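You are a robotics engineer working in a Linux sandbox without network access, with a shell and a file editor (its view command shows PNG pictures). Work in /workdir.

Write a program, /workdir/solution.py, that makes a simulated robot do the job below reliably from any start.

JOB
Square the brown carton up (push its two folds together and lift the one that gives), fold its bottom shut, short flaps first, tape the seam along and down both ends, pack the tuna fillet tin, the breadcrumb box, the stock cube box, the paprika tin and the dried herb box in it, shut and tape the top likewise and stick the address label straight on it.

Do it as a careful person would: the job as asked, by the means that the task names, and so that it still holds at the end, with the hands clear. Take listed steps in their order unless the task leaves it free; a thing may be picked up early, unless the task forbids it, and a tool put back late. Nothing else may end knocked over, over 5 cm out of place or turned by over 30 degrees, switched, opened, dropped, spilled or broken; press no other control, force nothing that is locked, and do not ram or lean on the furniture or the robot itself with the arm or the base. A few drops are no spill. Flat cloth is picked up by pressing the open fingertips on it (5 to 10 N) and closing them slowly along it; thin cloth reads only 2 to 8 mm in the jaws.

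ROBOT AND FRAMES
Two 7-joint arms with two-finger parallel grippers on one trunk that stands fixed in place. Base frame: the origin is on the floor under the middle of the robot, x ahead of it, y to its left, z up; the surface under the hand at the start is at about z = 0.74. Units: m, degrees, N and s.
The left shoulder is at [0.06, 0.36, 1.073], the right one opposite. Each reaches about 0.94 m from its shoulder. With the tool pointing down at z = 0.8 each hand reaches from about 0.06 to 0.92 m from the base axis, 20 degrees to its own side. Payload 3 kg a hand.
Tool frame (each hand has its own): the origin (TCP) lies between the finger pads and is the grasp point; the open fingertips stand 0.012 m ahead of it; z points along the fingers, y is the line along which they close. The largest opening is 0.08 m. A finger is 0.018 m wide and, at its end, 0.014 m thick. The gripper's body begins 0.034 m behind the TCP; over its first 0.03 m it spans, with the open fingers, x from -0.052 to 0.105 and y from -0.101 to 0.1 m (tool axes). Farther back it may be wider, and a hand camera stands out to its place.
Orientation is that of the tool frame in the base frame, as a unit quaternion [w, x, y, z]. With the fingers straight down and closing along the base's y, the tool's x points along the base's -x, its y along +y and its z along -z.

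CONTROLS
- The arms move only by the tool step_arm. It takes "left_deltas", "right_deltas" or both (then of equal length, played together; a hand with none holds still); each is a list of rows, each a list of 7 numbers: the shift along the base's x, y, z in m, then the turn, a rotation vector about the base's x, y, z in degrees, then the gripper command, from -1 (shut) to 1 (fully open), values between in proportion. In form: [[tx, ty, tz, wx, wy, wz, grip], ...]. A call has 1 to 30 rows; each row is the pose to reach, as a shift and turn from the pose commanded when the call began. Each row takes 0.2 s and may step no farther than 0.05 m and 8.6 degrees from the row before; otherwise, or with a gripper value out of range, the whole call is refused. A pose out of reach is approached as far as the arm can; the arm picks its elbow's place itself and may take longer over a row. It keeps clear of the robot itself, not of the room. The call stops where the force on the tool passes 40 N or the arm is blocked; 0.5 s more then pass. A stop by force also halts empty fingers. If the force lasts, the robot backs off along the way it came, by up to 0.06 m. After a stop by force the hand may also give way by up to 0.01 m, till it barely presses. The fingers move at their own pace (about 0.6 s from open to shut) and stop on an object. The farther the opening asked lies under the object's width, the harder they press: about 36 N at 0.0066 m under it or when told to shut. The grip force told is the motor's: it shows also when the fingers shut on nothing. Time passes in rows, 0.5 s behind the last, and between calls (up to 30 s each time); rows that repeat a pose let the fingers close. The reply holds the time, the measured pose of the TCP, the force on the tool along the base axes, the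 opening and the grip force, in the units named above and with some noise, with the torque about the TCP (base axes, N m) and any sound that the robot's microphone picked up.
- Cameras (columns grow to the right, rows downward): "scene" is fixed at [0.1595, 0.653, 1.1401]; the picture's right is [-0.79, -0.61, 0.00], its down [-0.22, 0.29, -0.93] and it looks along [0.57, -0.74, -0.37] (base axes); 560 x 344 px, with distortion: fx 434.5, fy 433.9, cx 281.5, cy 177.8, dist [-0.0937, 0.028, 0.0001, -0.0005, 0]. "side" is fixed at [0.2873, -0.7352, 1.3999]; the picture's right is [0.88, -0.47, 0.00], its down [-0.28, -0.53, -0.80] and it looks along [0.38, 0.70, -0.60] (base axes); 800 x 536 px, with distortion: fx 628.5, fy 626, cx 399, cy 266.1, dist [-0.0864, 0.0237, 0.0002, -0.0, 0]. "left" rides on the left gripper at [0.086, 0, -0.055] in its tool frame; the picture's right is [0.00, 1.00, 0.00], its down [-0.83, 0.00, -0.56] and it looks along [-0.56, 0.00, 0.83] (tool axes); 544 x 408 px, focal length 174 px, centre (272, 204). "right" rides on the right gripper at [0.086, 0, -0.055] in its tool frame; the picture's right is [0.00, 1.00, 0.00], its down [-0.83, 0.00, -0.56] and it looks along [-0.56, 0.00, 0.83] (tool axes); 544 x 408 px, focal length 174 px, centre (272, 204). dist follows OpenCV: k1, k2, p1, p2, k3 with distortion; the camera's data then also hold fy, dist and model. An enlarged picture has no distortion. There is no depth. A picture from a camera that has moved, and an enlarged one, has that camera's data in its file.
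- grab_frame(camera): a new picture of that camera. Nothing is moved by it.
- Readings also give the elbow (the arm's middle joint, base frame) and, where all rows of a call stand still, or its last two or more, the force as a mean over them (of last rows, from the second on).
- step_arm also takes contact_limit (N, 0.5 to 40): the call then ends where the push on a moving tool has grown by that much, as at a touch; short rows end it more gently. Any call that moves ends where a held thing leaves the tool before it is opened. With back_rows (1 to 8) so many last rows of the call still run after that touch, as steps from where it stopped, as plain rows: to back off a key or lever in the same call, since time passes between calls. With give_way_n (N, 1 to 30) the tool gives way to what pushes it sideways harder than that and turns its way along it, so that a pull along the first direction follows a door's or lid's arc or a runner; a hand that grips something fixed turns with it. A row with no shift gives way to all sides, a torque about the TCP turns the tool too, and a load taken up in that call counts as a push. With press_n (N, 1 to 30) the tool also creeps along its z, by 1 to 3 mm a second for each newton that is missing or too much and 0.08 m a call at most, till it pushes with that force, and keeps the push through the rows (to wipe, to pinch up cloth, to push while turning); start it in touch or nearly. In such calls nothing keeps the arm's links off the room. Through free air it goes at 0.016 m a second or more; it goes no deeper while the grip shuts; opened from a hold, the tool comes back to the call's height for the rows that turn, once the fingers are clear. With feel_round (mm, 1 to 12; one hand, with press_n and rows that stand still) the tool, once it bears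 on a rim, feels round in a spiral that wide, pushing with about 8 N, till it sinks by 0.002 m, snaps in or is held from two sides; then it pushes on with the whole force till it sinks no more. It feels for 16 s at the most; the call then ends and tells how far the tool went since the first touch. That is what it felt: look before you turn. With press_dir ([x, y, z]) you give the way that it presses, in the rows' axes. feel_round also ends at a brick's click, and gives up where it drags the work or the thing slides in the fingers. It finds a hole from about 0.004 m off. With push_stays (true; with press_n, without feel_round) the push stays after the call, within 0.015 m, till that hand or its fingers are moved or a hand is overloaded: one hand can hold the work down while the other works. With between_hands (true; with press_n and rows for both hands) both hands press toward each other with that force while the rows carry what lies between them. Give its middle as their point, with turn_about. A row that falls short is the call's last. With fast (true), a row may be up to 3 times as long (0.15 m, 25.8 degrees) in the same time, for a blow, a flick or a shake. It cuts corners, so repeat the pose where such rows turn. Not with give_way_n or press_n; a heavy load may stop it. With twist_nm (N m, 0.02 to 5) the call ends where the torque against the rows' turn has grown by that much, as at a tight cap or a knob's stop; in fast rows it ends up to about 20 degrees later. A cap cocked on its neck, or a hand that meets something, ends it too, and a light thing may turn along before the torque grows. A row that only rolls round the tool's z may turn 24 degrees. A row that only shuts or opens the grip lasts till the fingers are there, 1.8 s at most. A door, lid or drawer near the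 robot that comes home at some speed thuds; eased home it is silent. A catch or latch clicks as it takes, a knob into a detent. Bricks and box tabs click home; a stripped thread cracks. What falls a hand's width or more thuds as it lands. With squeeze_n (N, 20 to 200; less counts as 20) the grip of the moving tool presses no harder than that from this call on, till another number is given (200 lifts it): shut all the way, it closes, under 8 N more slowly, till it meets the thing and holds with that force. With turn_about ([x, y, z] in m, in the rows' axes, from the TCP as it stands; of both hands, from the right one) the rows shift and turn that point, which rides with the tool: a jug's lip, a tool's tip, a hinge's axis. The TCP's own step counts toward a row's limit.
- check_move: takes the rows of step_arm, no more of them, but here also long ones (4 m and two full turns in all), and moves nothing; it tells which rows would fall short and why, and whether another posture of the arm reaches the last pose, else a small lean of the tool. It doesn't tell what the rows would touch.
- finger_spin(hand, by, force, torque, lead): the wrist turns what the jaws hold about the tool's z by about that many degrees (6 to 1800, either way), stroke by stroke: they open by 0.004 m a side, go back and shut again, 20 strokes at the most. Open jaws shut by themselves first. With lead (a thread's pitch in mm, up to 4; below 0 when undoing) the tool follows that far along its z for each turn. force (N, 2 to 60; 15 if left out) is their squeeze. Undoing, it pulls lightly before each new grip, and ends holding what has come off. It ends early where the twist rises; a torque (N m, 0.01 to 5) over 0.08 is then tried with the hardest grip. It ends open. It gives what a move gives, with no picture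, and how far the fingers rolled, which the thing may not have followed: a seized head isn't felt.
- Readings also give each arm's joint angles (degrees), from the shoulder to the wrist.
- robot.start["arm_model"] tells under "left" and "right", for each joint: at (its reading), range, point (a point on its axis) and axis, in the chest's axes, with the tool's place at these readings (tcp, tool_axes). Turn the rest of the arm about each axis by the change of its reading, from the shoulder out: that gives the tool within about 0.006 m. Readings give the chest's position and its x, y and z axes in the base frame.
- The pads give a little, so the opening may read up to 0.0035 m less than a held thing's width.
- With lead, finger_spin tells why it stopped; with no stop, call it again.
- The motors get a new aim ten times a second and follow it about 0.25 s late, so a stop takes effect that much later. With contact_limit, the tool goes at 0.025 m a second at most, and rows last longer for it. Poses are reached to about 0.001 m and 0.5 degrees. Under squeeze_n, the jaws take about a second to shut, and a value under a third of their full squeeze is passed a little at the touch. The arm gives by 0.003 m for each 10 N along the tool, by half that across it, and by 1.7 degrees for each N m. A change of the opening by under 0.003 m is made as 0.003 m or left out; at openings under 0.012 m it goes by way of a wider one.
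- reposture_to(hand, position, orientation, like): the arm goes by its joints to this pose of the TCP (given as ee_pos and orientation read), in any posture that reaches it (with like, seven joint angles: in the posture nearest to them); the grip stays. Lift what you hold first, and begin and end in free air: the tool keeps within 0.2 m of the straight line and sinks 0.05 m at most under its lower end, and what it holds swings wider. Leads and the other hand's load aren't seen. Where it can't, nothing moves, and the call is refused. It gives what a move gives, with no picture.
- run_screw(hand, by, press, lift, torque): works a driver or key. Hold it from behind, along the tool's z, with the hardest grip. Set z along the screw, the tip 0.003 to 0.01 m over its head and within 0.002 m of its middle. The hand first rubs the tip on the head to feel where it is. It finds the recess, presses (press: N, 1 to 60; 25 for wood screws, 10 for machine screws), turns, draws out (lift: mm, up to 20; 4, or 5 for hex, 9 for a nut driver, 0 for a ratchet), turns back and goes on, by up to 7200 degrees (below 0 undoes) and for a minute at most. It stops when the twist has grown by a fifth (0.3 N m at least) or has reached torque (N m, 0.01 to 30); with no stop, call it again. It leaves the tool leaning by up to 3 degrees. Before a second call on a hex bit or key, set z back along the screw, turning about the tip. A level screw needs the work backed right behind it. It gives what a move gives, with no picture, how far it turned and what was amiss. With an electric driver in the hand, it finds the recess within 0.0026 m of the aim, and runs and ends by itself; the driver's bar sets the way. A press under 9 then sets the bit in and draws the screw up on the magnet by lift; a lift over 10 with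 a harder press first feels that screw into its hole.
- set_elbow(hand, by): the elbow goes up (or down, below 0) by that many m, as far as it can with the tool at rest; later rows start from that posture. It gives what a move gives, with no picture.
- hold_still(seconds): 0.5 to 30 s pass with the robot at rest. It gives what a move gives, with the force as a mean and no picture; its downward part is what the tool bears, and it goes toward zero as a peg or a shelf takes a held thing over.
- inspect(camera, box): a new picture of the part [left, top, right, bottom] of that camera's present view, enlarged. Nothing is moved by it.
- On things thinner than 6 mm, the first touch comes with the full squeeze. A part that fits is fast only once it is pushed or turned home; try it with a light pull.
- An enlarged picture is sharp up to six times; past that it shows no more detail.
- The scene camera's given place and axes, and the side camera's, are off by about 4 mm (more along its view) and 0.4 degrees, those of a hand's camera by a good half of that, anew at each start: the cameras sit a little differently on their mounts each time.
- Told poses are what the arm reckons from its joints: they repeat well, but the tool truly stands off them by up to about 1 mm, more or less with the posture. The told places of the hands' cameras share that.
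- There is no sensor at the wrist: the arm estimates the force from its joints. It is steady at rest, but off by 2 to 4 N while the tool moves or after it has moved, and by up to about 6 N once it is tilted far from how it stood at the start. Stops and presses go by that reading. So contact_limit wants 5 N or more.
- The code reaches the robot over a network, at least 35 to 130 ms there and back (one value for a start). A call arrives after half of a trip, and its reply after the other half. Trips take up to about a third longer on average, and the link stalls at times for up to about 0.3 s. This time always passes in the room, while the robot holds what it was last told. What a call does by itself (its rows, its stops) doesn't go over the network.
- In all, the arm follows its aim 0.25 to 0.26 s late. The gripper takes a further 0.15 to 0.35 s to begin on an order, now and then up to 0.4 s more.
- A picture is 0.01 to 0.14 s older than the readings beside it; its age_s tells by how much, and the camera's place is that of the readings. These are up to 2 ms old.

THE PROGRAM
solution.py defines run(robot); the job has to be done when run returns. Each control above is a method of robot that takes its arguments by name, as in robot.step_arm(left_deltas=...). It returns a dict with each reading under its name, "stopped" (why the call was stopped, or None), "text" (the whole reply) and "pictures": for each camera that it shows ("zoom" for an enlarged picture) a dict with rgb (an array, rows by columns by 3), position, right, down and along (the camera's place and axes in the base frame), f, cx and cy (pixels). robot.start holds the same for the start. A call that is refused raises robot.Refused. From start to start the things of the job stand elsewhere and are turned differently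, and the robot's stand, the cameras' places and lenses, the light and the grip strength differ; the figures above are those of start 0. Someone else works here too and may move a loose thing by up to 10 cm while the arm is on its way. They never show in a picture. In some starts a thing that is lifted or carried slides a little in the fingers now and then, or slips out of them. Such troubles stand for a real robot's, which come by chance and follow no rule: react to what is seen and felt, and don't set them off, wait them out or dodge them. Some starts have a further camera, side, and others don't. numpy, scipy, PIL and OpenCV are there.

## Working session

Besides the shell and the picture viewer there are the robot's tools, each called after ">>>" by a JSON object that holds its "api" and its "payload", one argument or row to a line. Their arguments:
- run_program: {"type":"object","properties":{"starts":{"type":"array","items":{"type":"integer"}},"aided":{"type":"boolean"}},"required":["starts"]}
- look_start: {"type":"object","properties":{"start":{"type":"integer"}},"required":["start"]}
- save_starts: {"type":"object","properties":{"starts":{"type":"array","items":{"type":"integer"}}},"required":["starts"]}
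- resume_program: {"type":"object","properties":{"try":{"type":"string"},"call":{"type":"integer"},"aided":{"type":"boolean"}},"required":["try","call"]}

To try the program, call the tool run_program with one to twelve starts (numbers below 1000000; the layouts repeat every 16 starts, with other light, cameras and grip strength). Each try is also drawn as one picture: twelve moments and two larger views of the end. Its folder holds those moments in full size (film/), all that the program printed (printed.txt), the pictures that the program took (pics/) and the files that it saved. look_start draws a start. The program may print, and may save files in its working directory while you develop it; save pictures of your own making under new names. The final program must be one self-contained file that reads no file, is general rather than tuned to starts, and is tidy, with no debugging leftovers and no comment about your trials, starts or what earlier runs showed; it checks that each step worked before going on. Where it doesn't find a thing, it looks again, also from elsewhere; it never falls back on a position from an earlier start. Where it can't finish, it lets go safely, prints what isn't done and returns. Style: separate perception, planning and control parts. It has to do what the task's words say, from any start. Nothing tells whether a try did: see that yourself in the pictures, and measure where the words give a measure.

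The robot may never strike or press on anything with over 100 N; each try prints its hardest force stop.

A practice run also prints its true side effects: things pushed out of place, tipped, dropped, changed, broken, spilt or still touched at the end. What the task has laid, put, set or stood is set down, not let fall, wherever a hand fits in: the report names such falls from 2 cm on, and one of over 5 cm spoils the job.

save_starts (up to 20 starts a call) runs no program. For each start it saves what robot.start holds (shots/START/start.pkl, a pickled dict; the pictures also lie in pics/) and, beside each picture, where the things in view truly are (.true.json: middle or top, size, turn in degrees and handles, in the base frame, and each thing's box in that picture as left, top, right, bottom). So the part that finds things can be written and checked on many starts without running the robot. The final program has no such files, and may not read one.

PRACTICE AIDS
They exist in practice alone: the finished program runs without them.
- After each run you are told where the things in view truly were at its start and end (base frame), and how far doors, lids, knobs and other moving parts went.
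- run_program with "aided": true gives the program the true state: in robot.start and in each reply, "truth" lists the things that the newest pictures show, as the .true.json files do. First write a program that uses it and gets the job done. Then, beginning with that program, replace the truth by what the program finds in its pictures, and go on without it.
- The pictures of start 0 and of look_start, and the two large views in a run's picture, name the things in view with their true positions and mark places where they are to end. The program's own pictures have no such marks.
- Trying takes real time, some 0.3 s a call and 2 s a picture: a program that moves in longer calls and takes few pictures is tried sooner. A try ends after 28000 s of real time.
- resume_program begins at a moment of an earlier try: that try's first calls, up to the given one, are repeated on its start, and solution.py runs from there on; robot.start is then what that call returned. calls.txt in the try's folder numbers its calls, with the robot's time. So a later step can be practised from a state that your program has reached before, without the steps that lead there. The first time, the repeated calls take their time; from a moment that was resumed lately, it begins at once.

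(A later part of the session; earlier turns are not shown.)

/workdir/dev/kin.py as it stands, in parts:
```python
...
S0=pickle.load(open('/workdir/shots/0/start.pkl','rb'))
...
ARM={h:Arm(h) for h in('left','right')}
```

View /workdir/v/layouts.png

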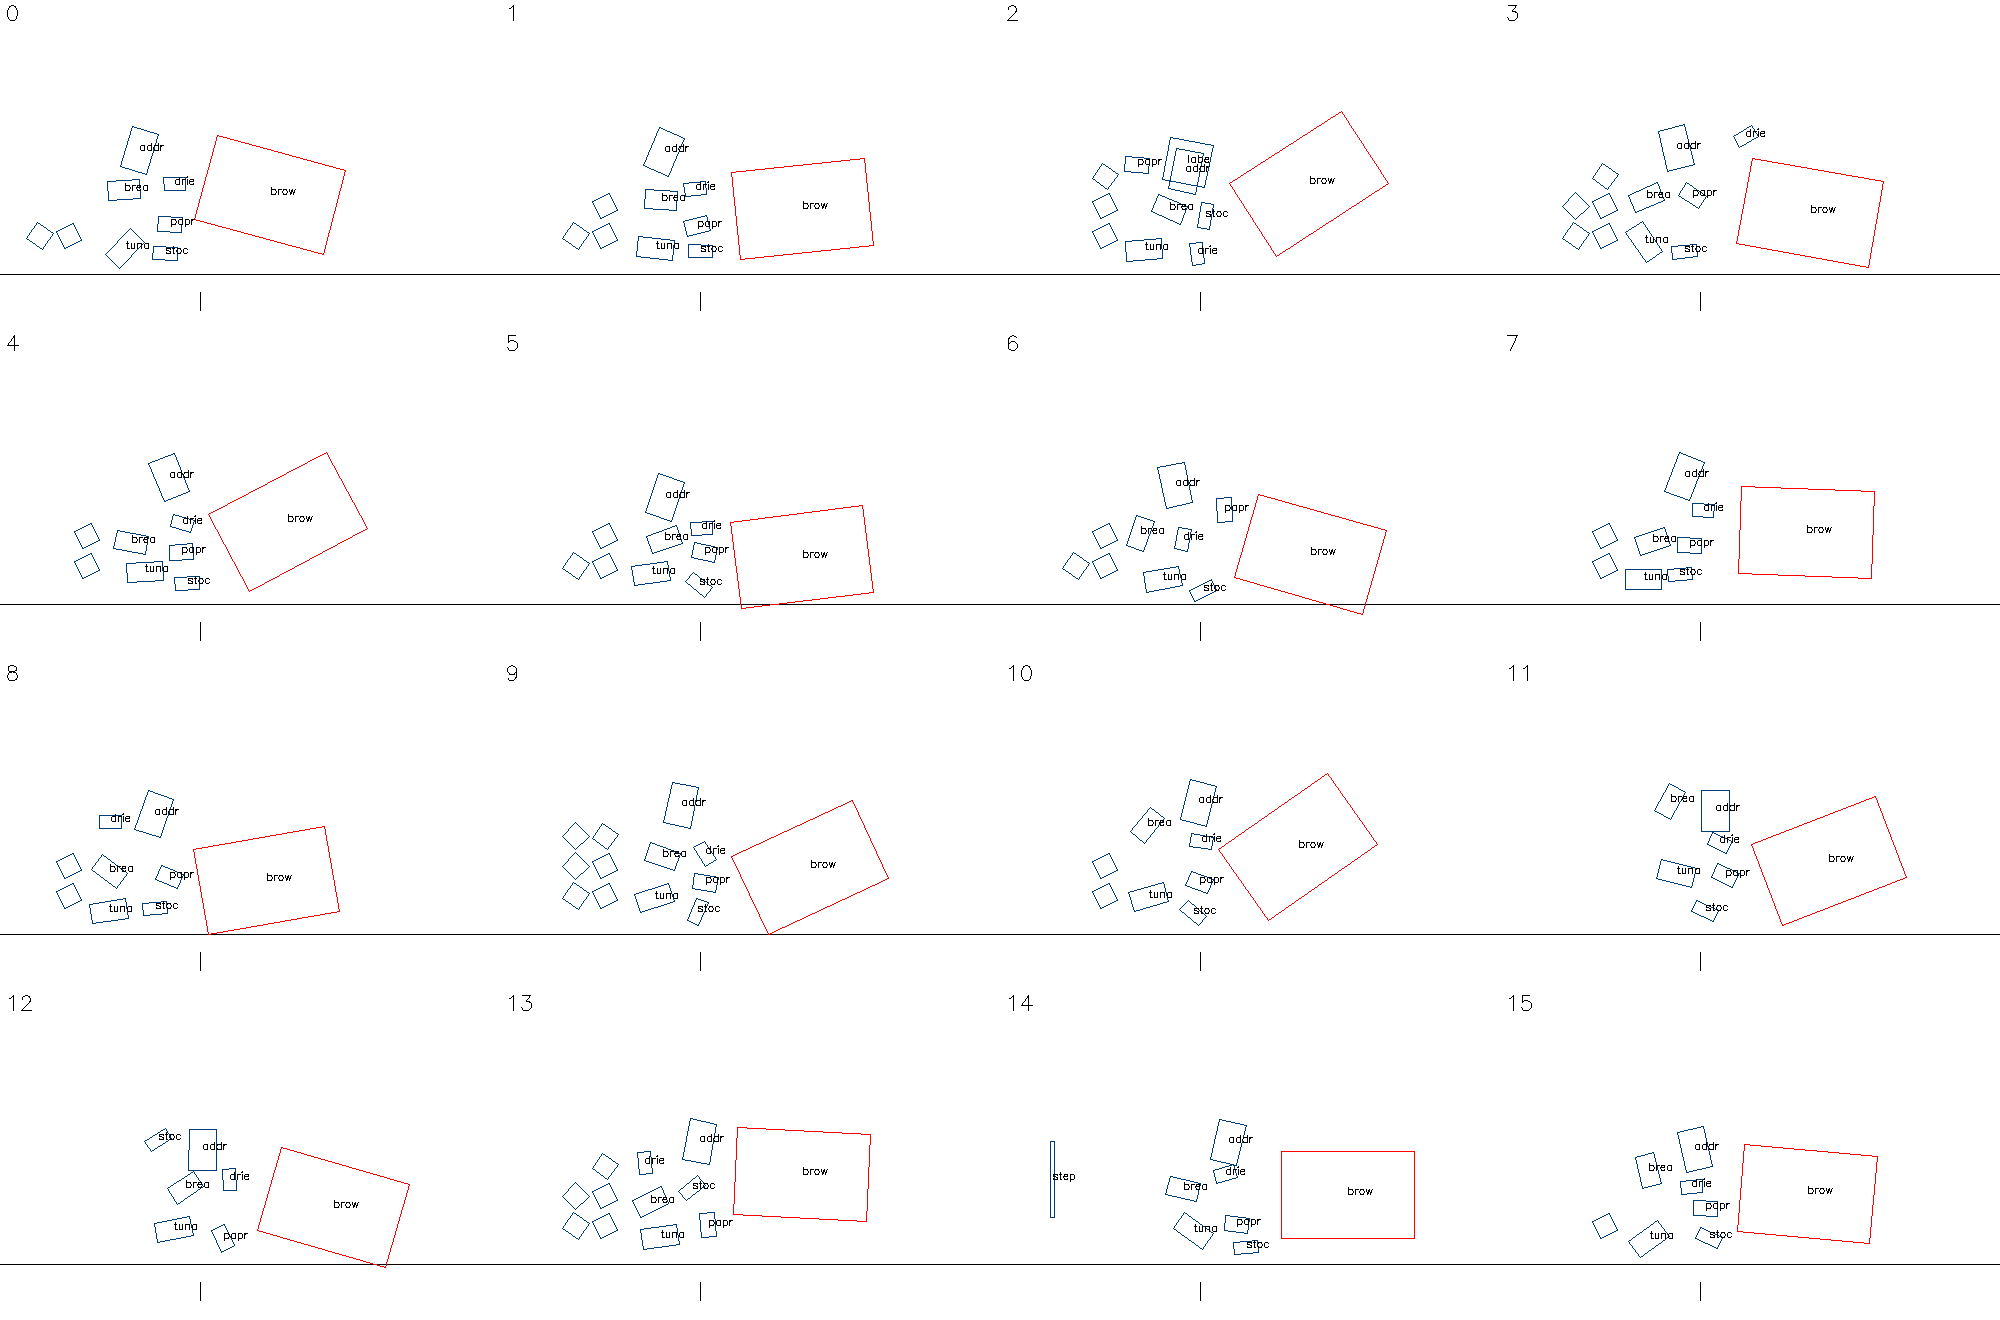

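```bash
cd /workdir; cat dev/reach1.py | head -40; cat dev/kin.py; for r in 020 025 028 042; do echo "=== $r"; cut -c1-210 runs/${r}_*/printed.txt | grep -v "^{" | head -32; done
```

```text
from kin import *
L=ARM['left']; Rr=ARM['right']
def ok(A,p,R,q0=None):
    for q in ([q0] if q0 is not None else [])+[A.at,np.array([20,60,0,50,0,60,0.]),np.array([20,60,0,50,-60,90,-40.])]:
        qq,e=A.ik(p,R,q,it=80)
        if e<1e-3: return qq
def lim(name,f,x0=0.645):
    last=None;q=None
    for y in np.arange(-0.14,-0.5,-0.01):
        p,R=f(np.array([x0,y,0])); qq=ok(L,p,R,q)
        if qq is None: break
        last=y;q=qq
    print(f'{name:28s} last y {last and round(last,2)}',None if q is None else q.round())
def tilt(t): return frame(-Z*np.cos(np.radians(t))-Y*np.sin(np.radians(t)),x=Y)
for dx in (0,-0.05):
    for t in (20,30): lim(f'splay t{t} dx{dx}',lambda c:(c+[dx,0.06,1.04],tilt(t)))
    for t in (45,55): lim(f'long t{t} dx{dx}',lambda c:(c+[dx,0.015,0.92],tilt(t)))
for p in (0,20,40,55):
    R=frame(X*np.sin(np.radians(p))-Z*np.cos(np.radians(p)),y=Y)
    lim(f'hold p{p}',lambda c:(c+[-0.095,0,0.925],R)); lim(f'hold p{p} high',lambda c:(c+[-0.11,0.01,0.99],R))
for t in (45,60):
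  for r in (-65,0,25):
    lim(f'clamp t{t} r{r}',lambda c:(c+[0,0.085,0.86],rot(Y,r)@tilt(t)))
lim('down',lambda c:(c+[0,0,0.9],down(0)))
lim('down -80',lambda c:(c+[0,0,0.9],down(-80)))
import numpy as np, pickle
from lib import *
S0=pickle.load(open('/workdir/shots/0/start.pkl','rb'))
def rodr(a,t):
    K=np.array([[0,-a[2],a[1]],[a[2],0,-a[0]],[-a[1],a[0],0]]); return np.eye(3)+np.sin(t)*K+(1-np.cos(t))*K@K
class Arm:
    def __init__(s,h,start=S0):
        m=start['arm_model'][h]; s.h=h; s.at=np.array(m['at']); s.rng=np.array(m['range']); o=np.array(start['chest position']); C=np.array(start['chest axes']).T
        s.pt=[o+C@np.array(p) for p in m['point']]; s.ax=[unit(C@np.array(a)) for a in m['axis']]
        s.p0=o+C@np.array(m['tcp']); s.R0=C@np.array(m['tool_axes']).T
    def fk(s,q,full=False):
        R=np.eye(3); t=np.zeros(3); P=[];A=[]
        for i in range(7):
            P.append(R@s.pt[i]+t); A.append(R@s.ax[i])
            Q=rodr(s.ax[i],np.radians(q[i]-s.at[i])); t=R@(s.pt[i]-Q@s.pt[i])+t; R=R@Q
        p=R@s.p0+t; Rt=R@s.R0
        return (p,Rt,np.array(P),np.array(A)) if full else (p,Rt)
    def margin(s,q): return np.min(np.minimum(q-s.rng[:,0],s.rng[:,1]-q))
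    def ik(s,p,R,q0,it=60,null=0.0):
        q=np.array(q0,float); mid=s.rng.mean(1); half=(s.rng[:,1]-s.rng[:,0])/2
        for k in range(it):
            pp,RR,P,A=s.fk(q,True)
            e=np.r_[p-pp,0.3*Rot.from_matrix(R@RR.T).as_rotvec()]
            if np.linalg.norm(e)<2e-4 and (null==0 or k>it-10): break
            J=np.vstack([np.cross(A,pp-P).T,0.3*A.T]); n=np.linalg.norm(e)
            if n>0.1: e=e*0.1/n
            Ji=J.T@np.linalg.inv(J@J.T+1e-4*np.eye(6)); dq=Ji@e
            if null and k<it-12:
                g=-((q-mid)/half)**7; dq=dq+(np.eye(7)-Ji@J)@g*null
            q=np.clip(q+np.degrees(dq),s.rng[:,0],s.rng[:,1])
        pp,RR=s.fk(q); return q,np.linalg.norm(p-pp)+0.3*np.linalg.norm(Rot.from_matrix(R@RR.T).as_rotvec())
    def all(s,p,R,n=20,seed=0):
        rg=np.random.default_rng(seed); out=[]
        for i in range(n):
            q0=s.at if i==0 else s.rng[:,0]+(s.rng[:,1]-s.rng[:,0])*(0.1+0.8*rg.random(7))
            q,e=s.ik(p,R,q0,null=0.3)
            if e<1e-3 and not any(np.abs(q-o).max()<15 for o in out): out.append(q)
        return sorted(out,key=lambda q:-s.margin(q))
    def path(s,poses,q0=None,null=0.15):
        q=s.at if q0 is None else q0; out=[]
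        for p,R in poses:
            q,e=s.ik(p,R,q,it=20,null=null); out.append((q,e))
        return out
def interp(wps,v=0.03,w=8):
    out=[wps[0]]
    for (p0,R0),(p1,R1) in zip(wps,wps[1:]):
        d=Rot.from_matrix(R1@R0.T).as_rotvec(); n=max(1,int(np.ceil(max(np.linalg.norm(p1-p0)/v,np.degrees(np.linalg.norm(d))/w))))
        out+=[(p0+(p1-p0)*i/n,Rot.from_rotvec(d*i/n).as_matrix()@R0) for i in range(1,n+1)]
    return out
ARM={h:Arm(h) for h in('left','right')}
=== 020
    STATE  BaBoF=0 BaW=178 C[0.739, -0.123, 0.744] yaw-105.0 tilt0 FBoF=0 LBoF=0 RBoF=-0 RW=2
    STATE  BaBoF=0 BaTF=0 BaW=178 C[0.669, -0.127, 0.744] yaw-94.0 tilt0 FBoF=0.1 FTF=0 LW=2 RBoF=-0 RW=2
9 pushed FL [-1.5 -0.4 -0.4] FR [0.6 1.5 1.7] W [2.0] C [0.669, -0.127, 0.744] -94.0 0 {} stopped in row 5 (right hand): the force on the tool passed its limit at 40 N (the readings are from after the stop); th
11 20 FL [ 0.7 28.8  5.1] FR [ -1.4 -23.3   5.6] W [21.5] C [0.673, -0.128, 0.744] -94.0 0 {} 
13 84 FL [ 0.  13.1  0.1] FR [-1.9 -7.8 10.6] W [85.7] C [0.663, -0.255, 0.748] -94.0 2 {} 
15 left away FL [ 0.5  2.2 -1.2] FR [-1.5 -3.6 12.3] W [85.0] C [0.662, -0.254, 0.744] -94.0 0 {} 
17 152 FL [-1.1  1.1  0. ] FR [0.5 1.5 1.8] W [135.0] C [0.667, -0.233, 0.744] -94.0 0 {} stopped in row 17 (right hand): the force on the tool passed its limit at 54 N (the readings are from after the stop); t
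19 80 FL [ 0.   0.6 -1.1] FR [ 0.7  2.5 -1.1] W [80.6] C [0.666, -0.225, 0.744] -94.0 0 {} 
21 released FL [-0.5  1.4 -0.8] FR [-0.2  1.2 -0.6] W [80.6] C [0.666, -0.225, 0.744] -94.0 0 {} 
    STATE  BaBoF=0 BaTF=0 BaW=99.4 C[0.666, -0.225, 0.744] yaw-94.0 tilt0 FBoF=0.8 RBoF=-0 RTF=-0 RW=80.6 red tape gun[0.737, -0.535, 0.769] yaw0.0 tilt0
=== 025
    STATE  BaBoF=0 BaTF=0 BaW=99.4 C[0.666, -0.225, 0.744] yaw-94.0 tilt0 FBoF=0.8 FTF=0.1 RBoF=-0 RTF=-0 RW=80.6 red tape gun[0.737, -0.535, 0.769] yaw0.0 tilt0
   upright [ 0.663  -0.1715  0.863 ] 6.0 78.0 {}
17 135 FL [-0.9  1.5 -0.4] FR [ 4.7  0.  10.7] C [0.667, -0.111, 0.865] -179.0 90 BaBo=-11.1 BaT=1.2 BaW=92.3 FBo=-5.2 RBo=126.4 RW=87.7 
20 up FL [-0.1  1.1 -1.1] FR [ 0.3  0.1 -1. ] C [0.668, -0.111, 1.03] -180.0 91 BaBo=-11 BaT=1.2 BaW=92.3 FBo=-5.2 RBo=126.6 RW=87.7 
   upright [ 0.6655 -0.188   1.029 ] 0.0 88.1 {'right bottom flap': 126.6, 'front bottom flap': -5.2, 'back bottom flap': -11.0}
   SHORT 23 ['right hand out of reach, approached as far as the arm can: row 6 (row 6: the arm is stretched; short by 0.019 m and 0.0 degrees)'] [[13.8, 48.7, 6.0, 28.2, -4.6, 103.4, -72.6]]
26 135 FL [-0.2  1.2 -0.4] FR [ 0.1  0.7 -0.8] C [0.766, -0.108, 1.027] 179.0 91 BaBo=-10.9 BaT=1.2 BaW=91.9 FBo=-5.2 RBo=127.5 RW=88.1 
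29 up FL [ 0.3  1.8 -0.6] FR [-0.2 -0.2 -2.2] C [0.763, -0.108, 1.198] 179.0 91 BaBo=-10.9 BaT=1.2 BaW=91.9 FBo=-5.2 RBo=127.6 RW=88.1 
   upright [ 0.7595 -0.1845  1.197 ] -1.0 88.4 {'right bottom flap': 127.6, 'front bottom flap': -5.2, 'back bottom flap': -10.9}
   SHORT 34 ['left hand out of reach, approached as far as the arm can: row 5 (row 5: the arm is stretched; short by 0.01 m and 1.0 degrees)', 'right hand out of reach, approached as far as the arm can: row 5 (
35 0 FL [-0.6  1.3  0. ] FR [-0.2  1.1  0. ] C [0.636, -0.067, 0.863] 178.0 90 BaBo=-1.2 BaW=92.8 FBo=-0.7 LW=87.2 RBo=76.9 RW=87.2 short
   SHORT 36 ['left hand out of reach, approached as far as the arm can: row 1 (row 1: the arm is stretched; short by 0.007 m and 1.0 degrees)'] [[18.3, 45.8, 19.9, 28.5, 0.0, 98.0, -54.5], [-1.3, 40.3, 5.4, 25.
37 1 FL [ 0.  -0.2 -0.7] FR [-1.2  0.7 -1.3] C [0.636, -0.067, 0.863] 178.0 90 BaBo=-1.2 BaW=92.8 FBo=-0.7 LW=87.2 RBo=76.9 RW=87.2 short
   SHORT 38 ['left hand out of reach, approached as far as the arm can: row 1 (row 1: the arm is stretched; short by 0.009 m and 1.0 degrees)'] [[18.5, 46.3, 20.2, 27.7, 0.4, 97.4, -54.2], [-1.5, 41.4, 6.5, 24.
39 2 FL [-0.8  0.8 -0.1] FR [-0.7  0.3  0. ] C [0.636, -0.067, 0.863] 178.0 90 BaBo=-1.2 BaW=92.8 FBo=-0.7 LW=87.2 RBo=76.9 RW=87.2 short
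   SHORT 40 ['left hand out of reach, approached as far as the arm can: row 1 (row 1: the arm is stretched; short by 0.038 m and 0.0 degrees)', 'right hand out of reach, approached as far as the arm can: row 1 
41 3 FL [-0.3  0.6  0. ] FR [-0.5  1.9 -1.1] C [0.636, -0.067, 0.863] 178.0 90 BaBo=-1.2 BaW=92.8 FBo=-0.7 LW=87.2 RBo=76.9 RW=87.2 short
   upright [ 0.63   -0.1435  0.863 ] -2.0 87.5 {'right bottom flap': 76.9}
=== 028
   upright [ 0.663  -0.1715  0.863 ] 6.0 78.0 {}
   upright [ 0.6625 -0.1725  0.863 ] 5.0 80.1 {'back bottom flap': -44.7, 'front bottom flap': -44.0}
14 125 FL [-1.4  0.5 -1.4] FR [-0.1  1.3  3.9] C [0.668, -0.108, 0.863] -180.0 90 BaBo=-44.6 BaT=1 BaW=92.7 FBo=-43.8 RBo=117.7 RW=87.3 
17 up FL [-2.2  0.  -0.7] FR [-0.5  0.6 -0.9] C [0.667, -0.108, 0.863] -180.0 90 BaBo=-44.5 BaW=92.6 FBo=-43.8 LW=87.4 RBo=61.2 RW=87.4 
   upright [ 0.664  -0.1845  0.863 ] 0.0 87.8 {'right bottom flap': 61.2, 'front bottom flap': -43.8, 'back bottom flap': -44.5}
23 125 FL [-1.9 -1.4 -0.2] FR [-1.3 -0.1  4.7] C [0.666, -0.108, 0.863] -179.0 90 BaBo=-44.5 BaW=92.6 FBo=-43.7 FT=0.8 LBo=117.4 LW=87.4 RBo=76.7 
26 up FL [-1.1 -1.  -0.5] FR [-0.8  0.5 -0.7] C [0.666, -0.108, 0.863] -179.0 90 BaBo=-44.5 BaW=92.6 FBo=-43.7 LBo=60.9 LW=87.4 RBo=61.2 RW=87.4 
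   upright [ 0.6635 -0.185   0.863 ] 1.0 87.1 {'left bottom flap': 60.9, 'front bottom flap': -43.7, 'back bottom flap': -44.5, 'right bottom flap': 61.2}
31 held FL [-0.6  0.1 -0.2] FR [ 0.3 -0.6  3.8] C [0.664, -0.108, 0.863] -179.0 90 BaBo=-44.5 BaT=1.1 BaW=92.6 FBo=-43.7 LBo=89.6 LW=87.4 RBo=89.6 RW=87.4 
34 30 FL [-1.6  0.7  0.5] FR [ 0.8 -1.7  2.9] C [0.663, -0.112, 0.864] -179.0 90 BaBo=-44.4 BaT=2.2 BaW=92.6 FBo=26.4 LBo=89.7 LW=87.4 RBo=89.8 RW=87.4 
36 90 FL [-2.1  3.7  5.8] FR [ 0.8 -1.5  2.7] C [0.664, -0.116, 0.863] -179.0 90 BaBo=-44.4 BaT=5.1 BaW=92.6 FBo=82.2 LBo=89.7 LW=87.4 RBo=89.7 RW=87.4 
38 out FL [-1.5  1.6  5. ] FR [-1.   0.7  0. ] C [0.664, -0.117, 0.863] -179.0 90 BaBo=-44.4 BaW=92.6 FBo=82.6 FT=-1 LBo=89.5 LW=87.4 RBo=88.9 RW=87.4 
41 30 FL [-0.8  1.7  3.8] FR [-0.4 -3.8 -0.7] C [0.664, -0.115, 0.863] -179.0 90 BaBo=35 BaW=92.6 FBo=84 LBo=89.5 LW=87.4 RBo=89 RW=87.4 
43 90 FL [-0.5  1.7  3.9] FR [ 0.9 -2.9  6.1] C [0.664, -0.111, 0.863] -179.0 90 BaBo=86.3 BaW=92.5 FBo=84.7 FT=3.9 LBo=89.6 LW=87.5 RBo=89.6 RW=87.5 
46 free FL [-1.9 -1.6 -1. ] FR [-1.   0.2 -1. ] C [0.663, -0.113, 0.863] -179.0 90 BaBo=40.8 BaW=92.4 FBo=47.3 LBo=88.6 LW=87.6 RBo=88.4 RW=87.6 
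   upright [ 0.662 -0.19   0.863] 1.0 88.3 {'back bottom flap': 40.8, 'front bottom flap': 47.3, 'right bottom flap': 88.4, 'left bottom flap': 88.6}
=== 042
5 over FL [-0.5 -1.4  1.2] FR [-0.2  0.3 -5.1] TR [-0.07  0.28 -0.09] pR [ 0.7024 -0.5512  0.7878] C [0.662, -0.104, 0.863] -178.0 90 G [0.739, -0.534, 0.791] 1 BaT=0.6 FBo=90.3 LBo=90  []
7 down FL [-0.3 -0.8  0.7] FR [ 0.5 -0.2 -2.5] TR [-0.02  0.44 -0.1 ] pR [ 0.7013 -0.5517  0.7683] C [0.662, -0.104, 0.863] -178.0 90 G [0.737, -0.534, 0.772] 1 BaT=0.6 FBo=90.3 LBo=90  []
10 gun back FL [-1.2 -1.2  0.3] FR [ 0.2  0.5 -0.4] TR [ 0.11  0.05 -0.04] pR [ 0.701  -0.5518  1.0167] C [0.662, -0.104, 0.863] -178.0 90 G [0.738, -0.534, 0.769] 0 BaBo=90.2 FBo=90.3 LBo=90 RBo=90  []
11 pre FL [-1.2 -1.2  0.3] FR [ 0.2  0.5 -0.4] C [0.662, -0.104, 0.863] -178.0 90 BaBo=90.2 BaW=92.6 FBo=90.3 LBo=90 RBo=90 
13 near FL [-1.2 -3.1 -0.7] FR [ 2.   3.1 -0.3] C [0.662, -0.104, 0.863] -178.0 90 BaBo=90.2 BaT=0.6 BaW=92.6 FBo=90.3 FT=1.4 LBo=90 RBo=90 RW=87.4 
15 clamped FL [-2.3  4.3 -2. ] FR [ 1.5 -4.  -1.3] C [0.663, -0.111, 0.863] -178.0 90 BaBo=90.2 BaT=0.6 BaW=92.6 FBo=90.3 LBo=90 RBo=90 RW=87.4 
17 turned FL [-5.2  6.8  2.4] FR [ 2.3 -6.4 -3.8] C [0.669, -0.116, 0.903] 114.0 88 BaBo=90.2 BaT=0.6 BaW=92.6 FBo=90.3 LBo=89.9 RBo=90 RW=87.4 
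20 down FL [-1.8  3.6  4.4] FR [ 0.6 -7.6  0.6] C [0.667, -0.115, 0.856] -94.0 91 BaBo=90.2 BaT=0.6 BaW=92.6 FBo=90.2 LBo=89.9 RBo=89.9 RW=87.4 
23 free FL [-1.3 -2.6 -0.8] FR [ 1.2  0.8 -2.1] C [0.666, -0.113, 0.856] -90.0 93 BaBo=90.2 BaT=0.6 BaW=92.6 FBo=90.2 LBo=89.9 RBo=89.9 RW=87.4 
25 near FL [-0.8 -4.1 -2.3] FR [ 0.   1.9 -0.8] C [0.666, -0.113, 0.856] -90.0 93 BaBo=90.2 BaT=0.6 BaW=92.6 FBo=90.2 LBo=89.9 RBo=89.9 RW=87.4 
27 clamped FL [-2.4  5.4 -2. ] FR [ 1.  -7.2  1.4] C [0.667, -0.113, 0.856] -92.0 92 BaBo=90.1 BaT=0.6 BaW=92.6 FBo=90.2 LBo=89.9 RBo=89.9 RW=87.4 
29 turned FL [-6.4  7.  -1.2] FR [ 4.4 -6.6 -0.6] C [0.667, -0.115, 0.9] -2.0 88 BaBo=90.1 BaT=0.6 BaW=92.5 FBo=90.2 LBo=89.9 RBo=89.9 RW=87.5 
32 down FL [-4.7  3.9  5.4] FR [ 4.1 -6.2  0.5] C [0.664, -0.115, 0.789] -1.0 88 BaBo=90.1 BaT=0.6 BaW=92.5 FBo=90.2 LBo=89.9 RBo=89.9 RW=87.5 
35 free FL [-2.4 -1.7 -0.7] FR [-0.9  2.  -1.9] C [0.661, -0.114, 0.789] -1.0 90 BaBo=90.1 BaT=0.6 BaW=92.5 FBo=90.2 LT=1 RBo=89.9 RW=87.5 
36 end FL [-2.4 -1.7 -0.7] FR [-0.9  2.  -1.9] C [0.661, -0.114, 0.789] -1.0 90 BaBo=90.1 BaT=0.6 BaW=92.5 FBo=90.2 LT=1 RBo=89.9 RW=87.5 
```

```bash
cd /workdir/dev; python -c "
from kin import *
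for h in ARM:
    A=ARM[h]; print(h, A.at, A.rng.tolist()); 
    for p,a in zip(A.pt,A.ax): print(p,a)
print(S0['arm_model']['left'].keys()); print(S0.keys())
"; cat reach2.py | head -40; python ortho.py 2>&1 | tail -3; cat ortho.py
```

```text
left [  8.59 -15.85   7.83 144.14   2.71  51.59  14.43] [[-164.0, 164.0], [-99.0, 99.0], [-164.0, 164.0], [6.0, 174.0], [-164.0, 164.0], [-33.0, 179.0], [-209.0, 119.0]]
[0.0598 0.36   1.073 ] [ 0.  0. -1.]
[0.0598 0.36   1.073 ] [0.1489 0.9889 0.    ]
[-0.0256  0.3729  1.377 ] [ 0.2701 -0.0407 -0.962 ]
[0.0505 0.35   1.3993] [0.2771 0.9601 0.0372]
[0.3905 0.2587 1.2254] [-0.7591  0.195   0.6211]
[0.3905 0.2587 1.2254] [0.249  0.9685 0.0002]
[0.4758 0.2368 1.1184] [-0.0002 -0.0001  1.    ]
right [ 15.89  -5.78   5.26 140.3    0.74  45.48  20.57] [[-164.0, 164.0], [-99.0, 99.0], [-164.0, 164.0], [6.0, 174.0], [-164.0, 164.0], [-33.0, 179.0], [-209.0, 119.0]]
[ 0.06  -0.36   1.073] [0. 0. 1.]
[ 0.06  -0.36   1.073] [-0.2742  0.9617  0.    ]
[ 0.0294 -0.3687  1.3874] [-0.0969 -0.0276  0.9949]
[ 0.1059 -0.3391  1.3957] [-0.3608  0.9326 -0.0092]
[ 0.4159 -0.2212  1.1851] [ 0.6671  0.2512 -0.7014]
[ 0.4159 -0.2212  1.1851] [-0.3524  0.9359 -0.0001]
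[ 0.4982 -0.1902  1.0781] [-0.0002 -0.0002 -1.    ]
dict_keys(['at', 'range', 'point', 'axis', 'slides', 'tcp', 'tool_axes'])
dict_keys(['stopped', 'text', 't', 'left_ee_pos', 'left_orientation', 'left_wrist_force', 'left_wrist_torque', 'left_opening', 'left_grasp_force', 'left_joint angles', 'left_elbow', 'right_ee_pos', 'right_orientation', 'right_wrist_force', 'right_wrist_torque', 'right_opening', 'right_grasp_force', 'right_joint angles', 'right_elbow', 'chest position', 'chest axes', 'pictures', 'arm_model'])
from kin import *
def tilt(t,o,cam=1): return frame(-Z*np.cos(np.radians(t))-o*np.sin(np.radians(t)),x=o*cam)
for cam in (1,-1):
 for y0 in (-0.19,-0.32):
  for t in ((40,50,60) if cam>0 else (60,70)):
    for h,o in (('left',Y),('right',-Y)):
        A=ARM[h]; p=np.array([0.645,y0,0.87])+o*0.085
        w=interp([A.fk(A.at),(p+Z*0.15+o*0.1,down(-80*o[1]*cam)),(p,tilt(t,o,cam))])
        q,e=A.path(w)[-1]; s=''
        for sg in(-1,1):
            out=A.path([(p,rot(Y,sg*r)@tilt(t,o,cam)) for r in range(0,91,5)],q)
            good=[i*5 for i,(qq,e) in enumerate(out) if e<2e-3]; n=0
            while n<len(out) and out[n][1]<2e-3: n+=1
            s+=f' to {sg*(n-1)*5:4d} q{out[max(n-1,0)][0].round()}'
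        print('cam',cam,y0,'tilt',t,h[0],s)
import sys; sys.path.insert(0,'/workdir/dev')
from lib import *
import cv2
from PIL import Image, ImageDraw
def ortho(c,z,x0,x1,y0,y1,res=0.001):
    xs=np.arange(x1,x0,-res); ys=np.arange(y1,y0,-res)
    Xg,Yg=np.meshgrid(xs,ys,indexing='ij'); P=np.stack([Xg,Yg,np.full_like(Xg,z)],-1)
    uv=project(c,P).astype(np.float32)-0.5
    return cv2.remap(np.ascontiguousarray(c['rgb']),uv[...,0],uv[...,1],cv2.INTER_LINEAR)
def loadpic(f):
    c=json.load(open(f[:-4]+'.json')); c['rgb']=np.array(Image.open(f).convert('RGB')); return c
def mark(im,x1,y1,res,step=0.05):
    I=Image.fromarray(im); d=ImageDraw.Draw(I)
    for x in np.arange(0.3,1.2,step):
        r=(x1-x)/res; d.line([(0,r),(I.width,r)],fill=(255,255,255),width=1); d.text((2,r),f'{x:.2f}',fill=(255,255,0))
    for y in np.arange(-1,1,step):
        r=(y1-y)/res; d.line([(r,0),(r,I.height)],fill=(255,255,255),width=1); d.text((r,2),f'{y:.2f}',fill=(255,255,0))
    return I
```

```bash
cd /workdir
cut -c1-200 runs/054_start0/printed.txt | head -40; cut -c1-230 runs/048_start0/printed.txt | head -40; cut -c1-260 runs/055_start0/printed.txt | head -20; python - <<'E'
import pickle
s=pickle.load(open('/workdir/shots/3/start.pkl','rb'))
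print(s['text'][:1500]); 
for k,p in s['pictures'].items(): print(k,{a:(b.shape if a=='rgb' else b) for a,b in p.items()})
E
```

```text
free [ 0.5 -4. ] 0.42 0.022 [-1.7 -1.  -0.5] [] 
[ 0.0003  0.0016 -0.0005]
over [ 0.2 -6. ] 0.16 0.022 [-3.   1.3 14.4] [] 
(50, 12) [ 1.3 -3.6] 0.25 0.022 [-2.6  1.2 14. ] [] 
(50, 6) [-0.8  1.7] -0.31 0.022 [-2.6  1.5 14.2] ['rip'] 
(25, 6) [1.6 1.3] -0.55 0.022 [-1.8  0.4 13.6] ['rip'] 
(5, 6) [ 1.1 -0.2] -0.46 0.022 [-2.6  0.9 13.9] ['rip'] 
(5, 15) [-0.8 -5.5] 0.25 0.022 [-2.3  0.6 13.8] [] 
(-18, 15) [ 0.5 -4.9] 0.26 0.022 [-2.9  1.6 14.5] [] 
(-28, 2) [ 2.2 -4.3] 0.24 0.022 [-2.3  1.1 14.2] [] 
(-28, -20) [ 0.9 -5.2] 0.3 0.022 [-2.6  1.3 14.7] [] 
-19 [-1.5 -6.1] 0.26 0.022 [-2.4  1.6 14.8] [] 
-17 [-1.4 -6.4] 0.23 0.022 [-2.3  0.9 14.2] [] 
-15 [-1.8 -6. ] 0.41 0.022 [-2.3  0.7 13.9] [] 
-13 [-4.2 -6.7] 0.63 0.022 [-1.6  0.1 13.6] ['rip'] 
(-12, -14) [-5.8 -6.7] 0.73 0.022 [-1.8  0.7 13.9] [] 
(-12, -30) [-4.4 -2.6] 0.66 0.022 [-1.7  1.  14. ] ['rip'] 
(-12, -45) [-6.5 -2.3] 0.71 0.022 [-1.3  0.5 13.3] ['rip'] 
-136 [-4.7 -7.4] 0.71 0.022 [-2.  1. 14.] [] 
-132 [-2.6 -6.5] 0.58 0.022 [-2.2  1.3 14.4] [] 
-128 [-7.5 -4.1] 1.03 0.022 [-1.1 -0.1 13.4] ['snap'] 
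away [ 1.9 -5. ] 0.22 0.022 [-1.8  0.8 14.1] [] 
off [ 0.5 -6.6] 0.19 0.022 [-1.8  2.2 14.2] [] 
3 held[] FL [-0.4  0.1  0. ] FR [0.4 1.3 4.4] C [0.664, -0.113, 0.789] -1.0 90 BaBo=90 BaT=-87.1 BaW=92.5 FBo=90 LBo=89.7 LT=88.4 LW=87.5 RBo=89.7 RT=88.4 
6 30[] FL [-1.6  1.   0.1] FR [0.4 1.7 3.7] C [0.663, -0.113, 0.789] -1.0 90 BaBo=90 BaT=-87.1 BaW=92.5 FBo=90 FT=28.4 LBo=89.7 LT=88.8 LW=87.5 RT=88.8 
8 90[] FL [-2.2  2.4  5. ] FR [0.6 1.7 1.6] C [0.664, -0.114, 0.789] -1.0 90 BaBo=90 BaT=-87.1 BaW=92.5 FBo=90 FT=85.2 LBo=89.7 LT=89.6 LW=87.5 RT=89.2 
12 30[] FL [-0.4  1.3  3.2] FR [ 1.3 -2.  -0.2] C [0.664, -0.114, 0.789] -1.0 90 BaBo=90 BaT=30 BaW=92.5 FBo=90 FT=85.8 LBo=89.7 LT=89.6 LW=87.5 RT=89.2 
14 90[] FL [-0.2  1.1  3.1] FR [ 0.1 -1.   4. ] C [0.664, -0.114, 0.789] -1.0 90 BaBo=90 BaT=86.4 BaW=92.5 FBo=90 FT=85.9 LT=89.6 RBo=89.7 RT=89.6 RW=87.5 
17 slid[] FL [-1.  -2.6  0.9] FR [0.8 0.3 6.3] C [0.664, -0.114, 0.789] -1.0 90 BaT=90.3 BaW=92.5 FT=86.1 LBo=89.7 LT=90 LW=87.5 RBo=89.7 RT=90 RW=87.5 
19 both[] FL [-1.1  0.   7.3] FR [ 0.3 -0.6  6.4] C [0.664, -0.114, 0.789] -1.0 90 BaT=90.3 BaW=92.5 FT=90.3 LBo=89.7 LT=90 LW=87.5 RBo=89.7 RT=90 RW=87.5 
21 free[] FL [-1.2  0.8  8.5] FR [ 0.2  2.5 -2.7] C [0.664, -0.114, 0.789] -1.0 90 BaBo=90 BaT=90.1 BaW=92.5 FBo=90 FT=90.1 LBo=89.7 LT=89.8 LW=87.5 RT=89.8 
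   upright [ 0.666 -0.191  0.789] -1.0 92.5 {'left top flap': 89.8, 'front top flap': 90.1, 'back top flap': 90.1, 'left bottom flap': 89.7, 'front bottom flap': 90.0, 'back bottom flap': 90.0, 'right top flap': 89.8}
   SHORT 28 ['right hand out of reach, approached as far as the arm can: row 8 (row 8: the arm is stretched; short by 0.015 m and 7.0 degrees)'] [[-24.1, 64.0, 20.2, 26.8, 15.8, 117.4, 23.7]]
33 far['heard: rip'] FL [-1.4 -0.2  8.8] FR [ 5.1  1.2 -5.8] C [0.664, -0.114, 0.789] -1.0 90 BaBo=90 BaT=90.3 BaW=92.5 FBo=90 FT=90.3 LBo=89.7 LT=90 LW=87.5 
35 up['heard: rip'] FL [-1.3 -0.4  8.8] FR [ 3.3  2.2 -8.2] C [0.664, -0.114, 0.789] -1.0 90 BaBo=90 BaT=90.3 BaW=92.5 FBo=90 FT=90.3 LBo=89.7 LT=90 LW=87.5 
37 edge['heard: rip'] FL [-1.2 -0.1  8.5] FR [ 8.6  2.1 -2. ] C [0.664, -0.114, 0.789] -1.0 90 BaBo=90 BaT=90.3 BaW=92.5 FBo=90 FT=90.3 LBo=89.7 LT=90 LW=87.5 
39 top2['heard: rip'] FL [-0.4 -1.2  8. ] FR [1.8 2.7 9.2] C [0.664, -0.114, 0.789] -1.0 90 BaBo=90 BaT=90.3 BaW=92.5 FBo=90 FT=90.3 LBo=89.7 LT=90 LW=87.5 
42 left on[] FL [-1.  -0.8  2.9] FR [ 1.4  3.6 11.4] C [0.664, -0.114, 0.789] -1.0 90 BaBo=90 BaT=90.3 FBo=90 FT=90.3 LT=90 RBo=89.7 RT=90 RW=87.5 
44 near['heard: rip, rip, rip, rip'] FL [-2.3  0.4  4.1] FR [ 1.4  1.8 -0.9] C [0.664, -0.114, 0.789] -1.0 90 BaBo=90 BaT=90.3 FBo=90 FT=90.3 LT=90 RBo=89.7 RT=90 RW=87.5 
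46 edge['heard: rip, rip'] FL [-1.6 -0.5  3.5] FR [0.2 2.8 6.7] C [0.664, -0.114, 0.789] -1.0 90 BaBo=90 BaT=90.3 FBo=90 FT=90.3 LT=90 RBo=89.7 RT=90 RW=87.5 
48 in[] FL [-1.3 -0.1  3.9] FR [-2.5  3.   6.8] C [0.664, -0.114, 0.789] -1.0 90 BaBo=90 BaT=90.3 FBo=90 FT=90.3 LT=90 RBo=89.7 RT=90 RW=87.5 
50 down['heard: rip'] FL [-1.8  0.5  4.1] FR [-2.1  0.8 11.4] C [0.664, -0.114, 0.789] -1.0 90 BaBo=90 BaT=90.3 FBo=90 FT=90.3 LT=90 RBo=89.7 RT=90 RW=87.5 
52 cut['heard: rip'] FL [-1.  -0.3  3.4] FR [-3.2  2.2 14.4] C [0.664, -0.114, 0.789] -1.0 90 BaBo=90 BaT=90.3 FBo=90 FT=90.3 LT=90 RBo=89.7 RT=90 RW=87.5 
54 away['heard: rip'] FL [-1.4  0.2  3.3] FR [ 2.2  2.9 11.6] C [0.664, -0.114, 0.789] -1.0 90 BaBo=90 BaT=90.3 FBo=90 FT=90.3 LT=90 RBo=89.7 RT=90 RW=87.5 
61 end[] FL [-1.8 -1.3 -1.2] FR [-0.5  0.8 -0.5] C [0.664, -0.114, 0.789] -1.0 90 FBo=90 FT=90.3 LT=90 RT=90 
[1] t=583.0  |r p[ 0.7487 -0.022   0.9351] F[-1.9  2.9 -0.1] T[-0.28  0.02 -0.26] o0.0799 g0.0
[2] t=587.0  |l p[0.7537 0.1951 0.8208] F[-0.7 -3.4 -2.9] T[ 0.12 -0.69  0.44] o0.0248 g0.0
[3] t=588.8  |l p[0.7916 0.1836 0.8216] F[-1.7 -2.9 -4.4] T[-0.06 -0.97  0.35] o0.0248 g0.1
open {'name': 'address label', 'centre': [0.843, 0.168, 0.815], 'size': [0.076, 0.114, 0.0], 'yaw': -107.0, 'tilt': 0, 'foot_top_z': [0.814, 0.816]}
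[5] t=591.2  |l p[0.7929 0.183  0.8302] F[ 0.9 -4.4 12.1] T[-0.36 -1.43  0.11] o0.0018 g35.6 ERR 9mm 1.4deg
shut {'name': 'address label', 'centre': [0.844, 0.167, 0.823], 'size': [0.076, 0.114, 0.0], 'yaw': -107.0, 'tilt': 0, 'foot_top_z': [0.815, 0.83]}
[7] t=592.9  |l p[0.7722 0.1897 0.8316] F[-0.1 -2.3 -3.9] T[ 0.09 -0.86  0.25] o0.0004 g36.1
pull {'name': 'address label', 'centre': [0.821, 0.175, 0.829], 'size': [0.076, 0.114, 0.0], 'yaw': -107.0, 'tilt': 31, 'foot_top_z': [0.81, 0.848]}
[9] t=595.3  |l p[0.7439 0.1986 0.8616] F[ 0.2 -2.  -4.2] T[-0.09 -0.8   0.3 ] o0.0004 g35.8
pull2 {'name': 'address label', 'centre': [0.795, 0.183, 0.838], 'size': [0.076, 0.114, 0.0], 'yaw': -107.0, 'tilt': 24, 'foot_top_z': [0.815, 0.861]}
[11] t=597.6  |l p[0.6966 0.213  0.921 ] F[ 0.7 -1.4 -4.3] T[ 0.04 -0.76  0.2 ] o0.0004 g36.1
pull3 {'name': 'address label', 'centre': [0.738, 0.2, 0.883], 'size': [0.076, 0.114, 0.0], 'yaw': -107.0, 'tilt': 45, 'foot_top_z': [0.845, 0.92]}
[13] t=600.6  |l p[0.6389 0.2299 0.9813] F[-0.1 -2.3 -3.2] T[ 0.02 -0.78  0.26] o0.0004 g35.7
pull4 {'name': 'address label', 'centre': [0.681, 0.217, 0.943], 'size': [0.076, 0.114, 0.0], 'yaw': -107.0, 'tilt': 45, 'foot_top_z': [0.905, 0.98]}
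t: 0.0
left_ee_pos: [0.6473, 0.1655, 0.9898]
left_orientation: [0.0, 0.0, 1.0, 0.0]
left_wrist_force: [0.0, 0.0, 0.0]
left_wrist_torque: [0.0, 0.0, 0.0]
left_opening: 0.08
left_grasp_force: 0.1
left_joint angles: [13.4, 16.8, 5.3, 108.6, -1.9, 54.7, 19.6]
left_elbow: [0.2229, 0.313, 1.3521]
right_ee_pos: [0.5046, -0.2933, 1.0137]
right_orientation: [0.0, -0.001, 1.0, 0.0]
right_wrist_force: [0.0, 0.0, 0.0]
right_wrist_torque: [0.0, 0.0, 0.0]
right_opening: 0.08
right_grasp_force: 0.0
right_joint angles: [3.9, -12.6, 4.5, 141.8, 1.3, 50.9, 7.5]
right_elbow: [0.0709, -0.3531, 1.3991]
chest position: [-0.0001, 0.0001, 1.0731]
chest axes: [[1.0, 0.0004, 0.0], [-0.0004, 1.0, 0.0], [0.0, 0.0, 1.0]]
scene {'position': array([0.1645, 0.5785, 1.1074]), 'right': array([-0.8285, -0.56  ,  0.    ]), 'down': array([-0.1674,  0.2476, -0.9543]), 'along': array([ 0.5344, -0.7906, -0.2989]), 'f': 434.5, 'cx': 281.5, 'cy': 177.8, 'fy': 433.9, 'dist': array([-0.0937,  0.028 ,  0.0001, -0.0005,  0.    ]), 'model': 'radial', 'age_s': 0.101, 'rgb': (344, 560, 3)}
right {'position': array([ 0.419 , -0.2939,  1.0681]), 'right': array([-2.3e-03,  1.0e+00, -8.0e-04]), 'down': array([0.826 , 0.0024, 0.5637]), 'along': array([ 5.637e-01,  6.000e-04, -8.260e-01]), 'f': 174.3, 'cx': 272.0, 'cy': 204.0, 'age_s': 0.1, 'rgb': (408, 544, 3)}
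left {'position': array([0.5621, 0.165 , 1.044 ]), 'right': array([-0.0016,  1.    , -0.001 ]), 'down': array([0.826 , 0.0019, 0.5637]), 'along': array([ 5.637e-01,  2.000e-04, -8.260e-01]), 'f': 174.3, 'cx': 272.0, 'cy': 204.0, 'age_s': 0.106, 'rgb': (408, 544, 3)}
side {'position': array([ 0.1234, -1.2876,  1.9782]), 'right': array([ 0.8822, -0.4709,  0.    ]), 'down': array([-0.3139, -0.588 , -0.7455]), 'along': array([ 0.351 ,  0.6576, -0.6666]), 'f': 665.4, 'cx': 399.0, 'cy': 266.1, 'fy': 662.7, 'dist': array([-0.0864,  0.0237,  0.0002, -0.    ,  0.    ]), 'model': 'radial', 'age_s': 0.09, 'rgb': (536, 800, 3)}
```

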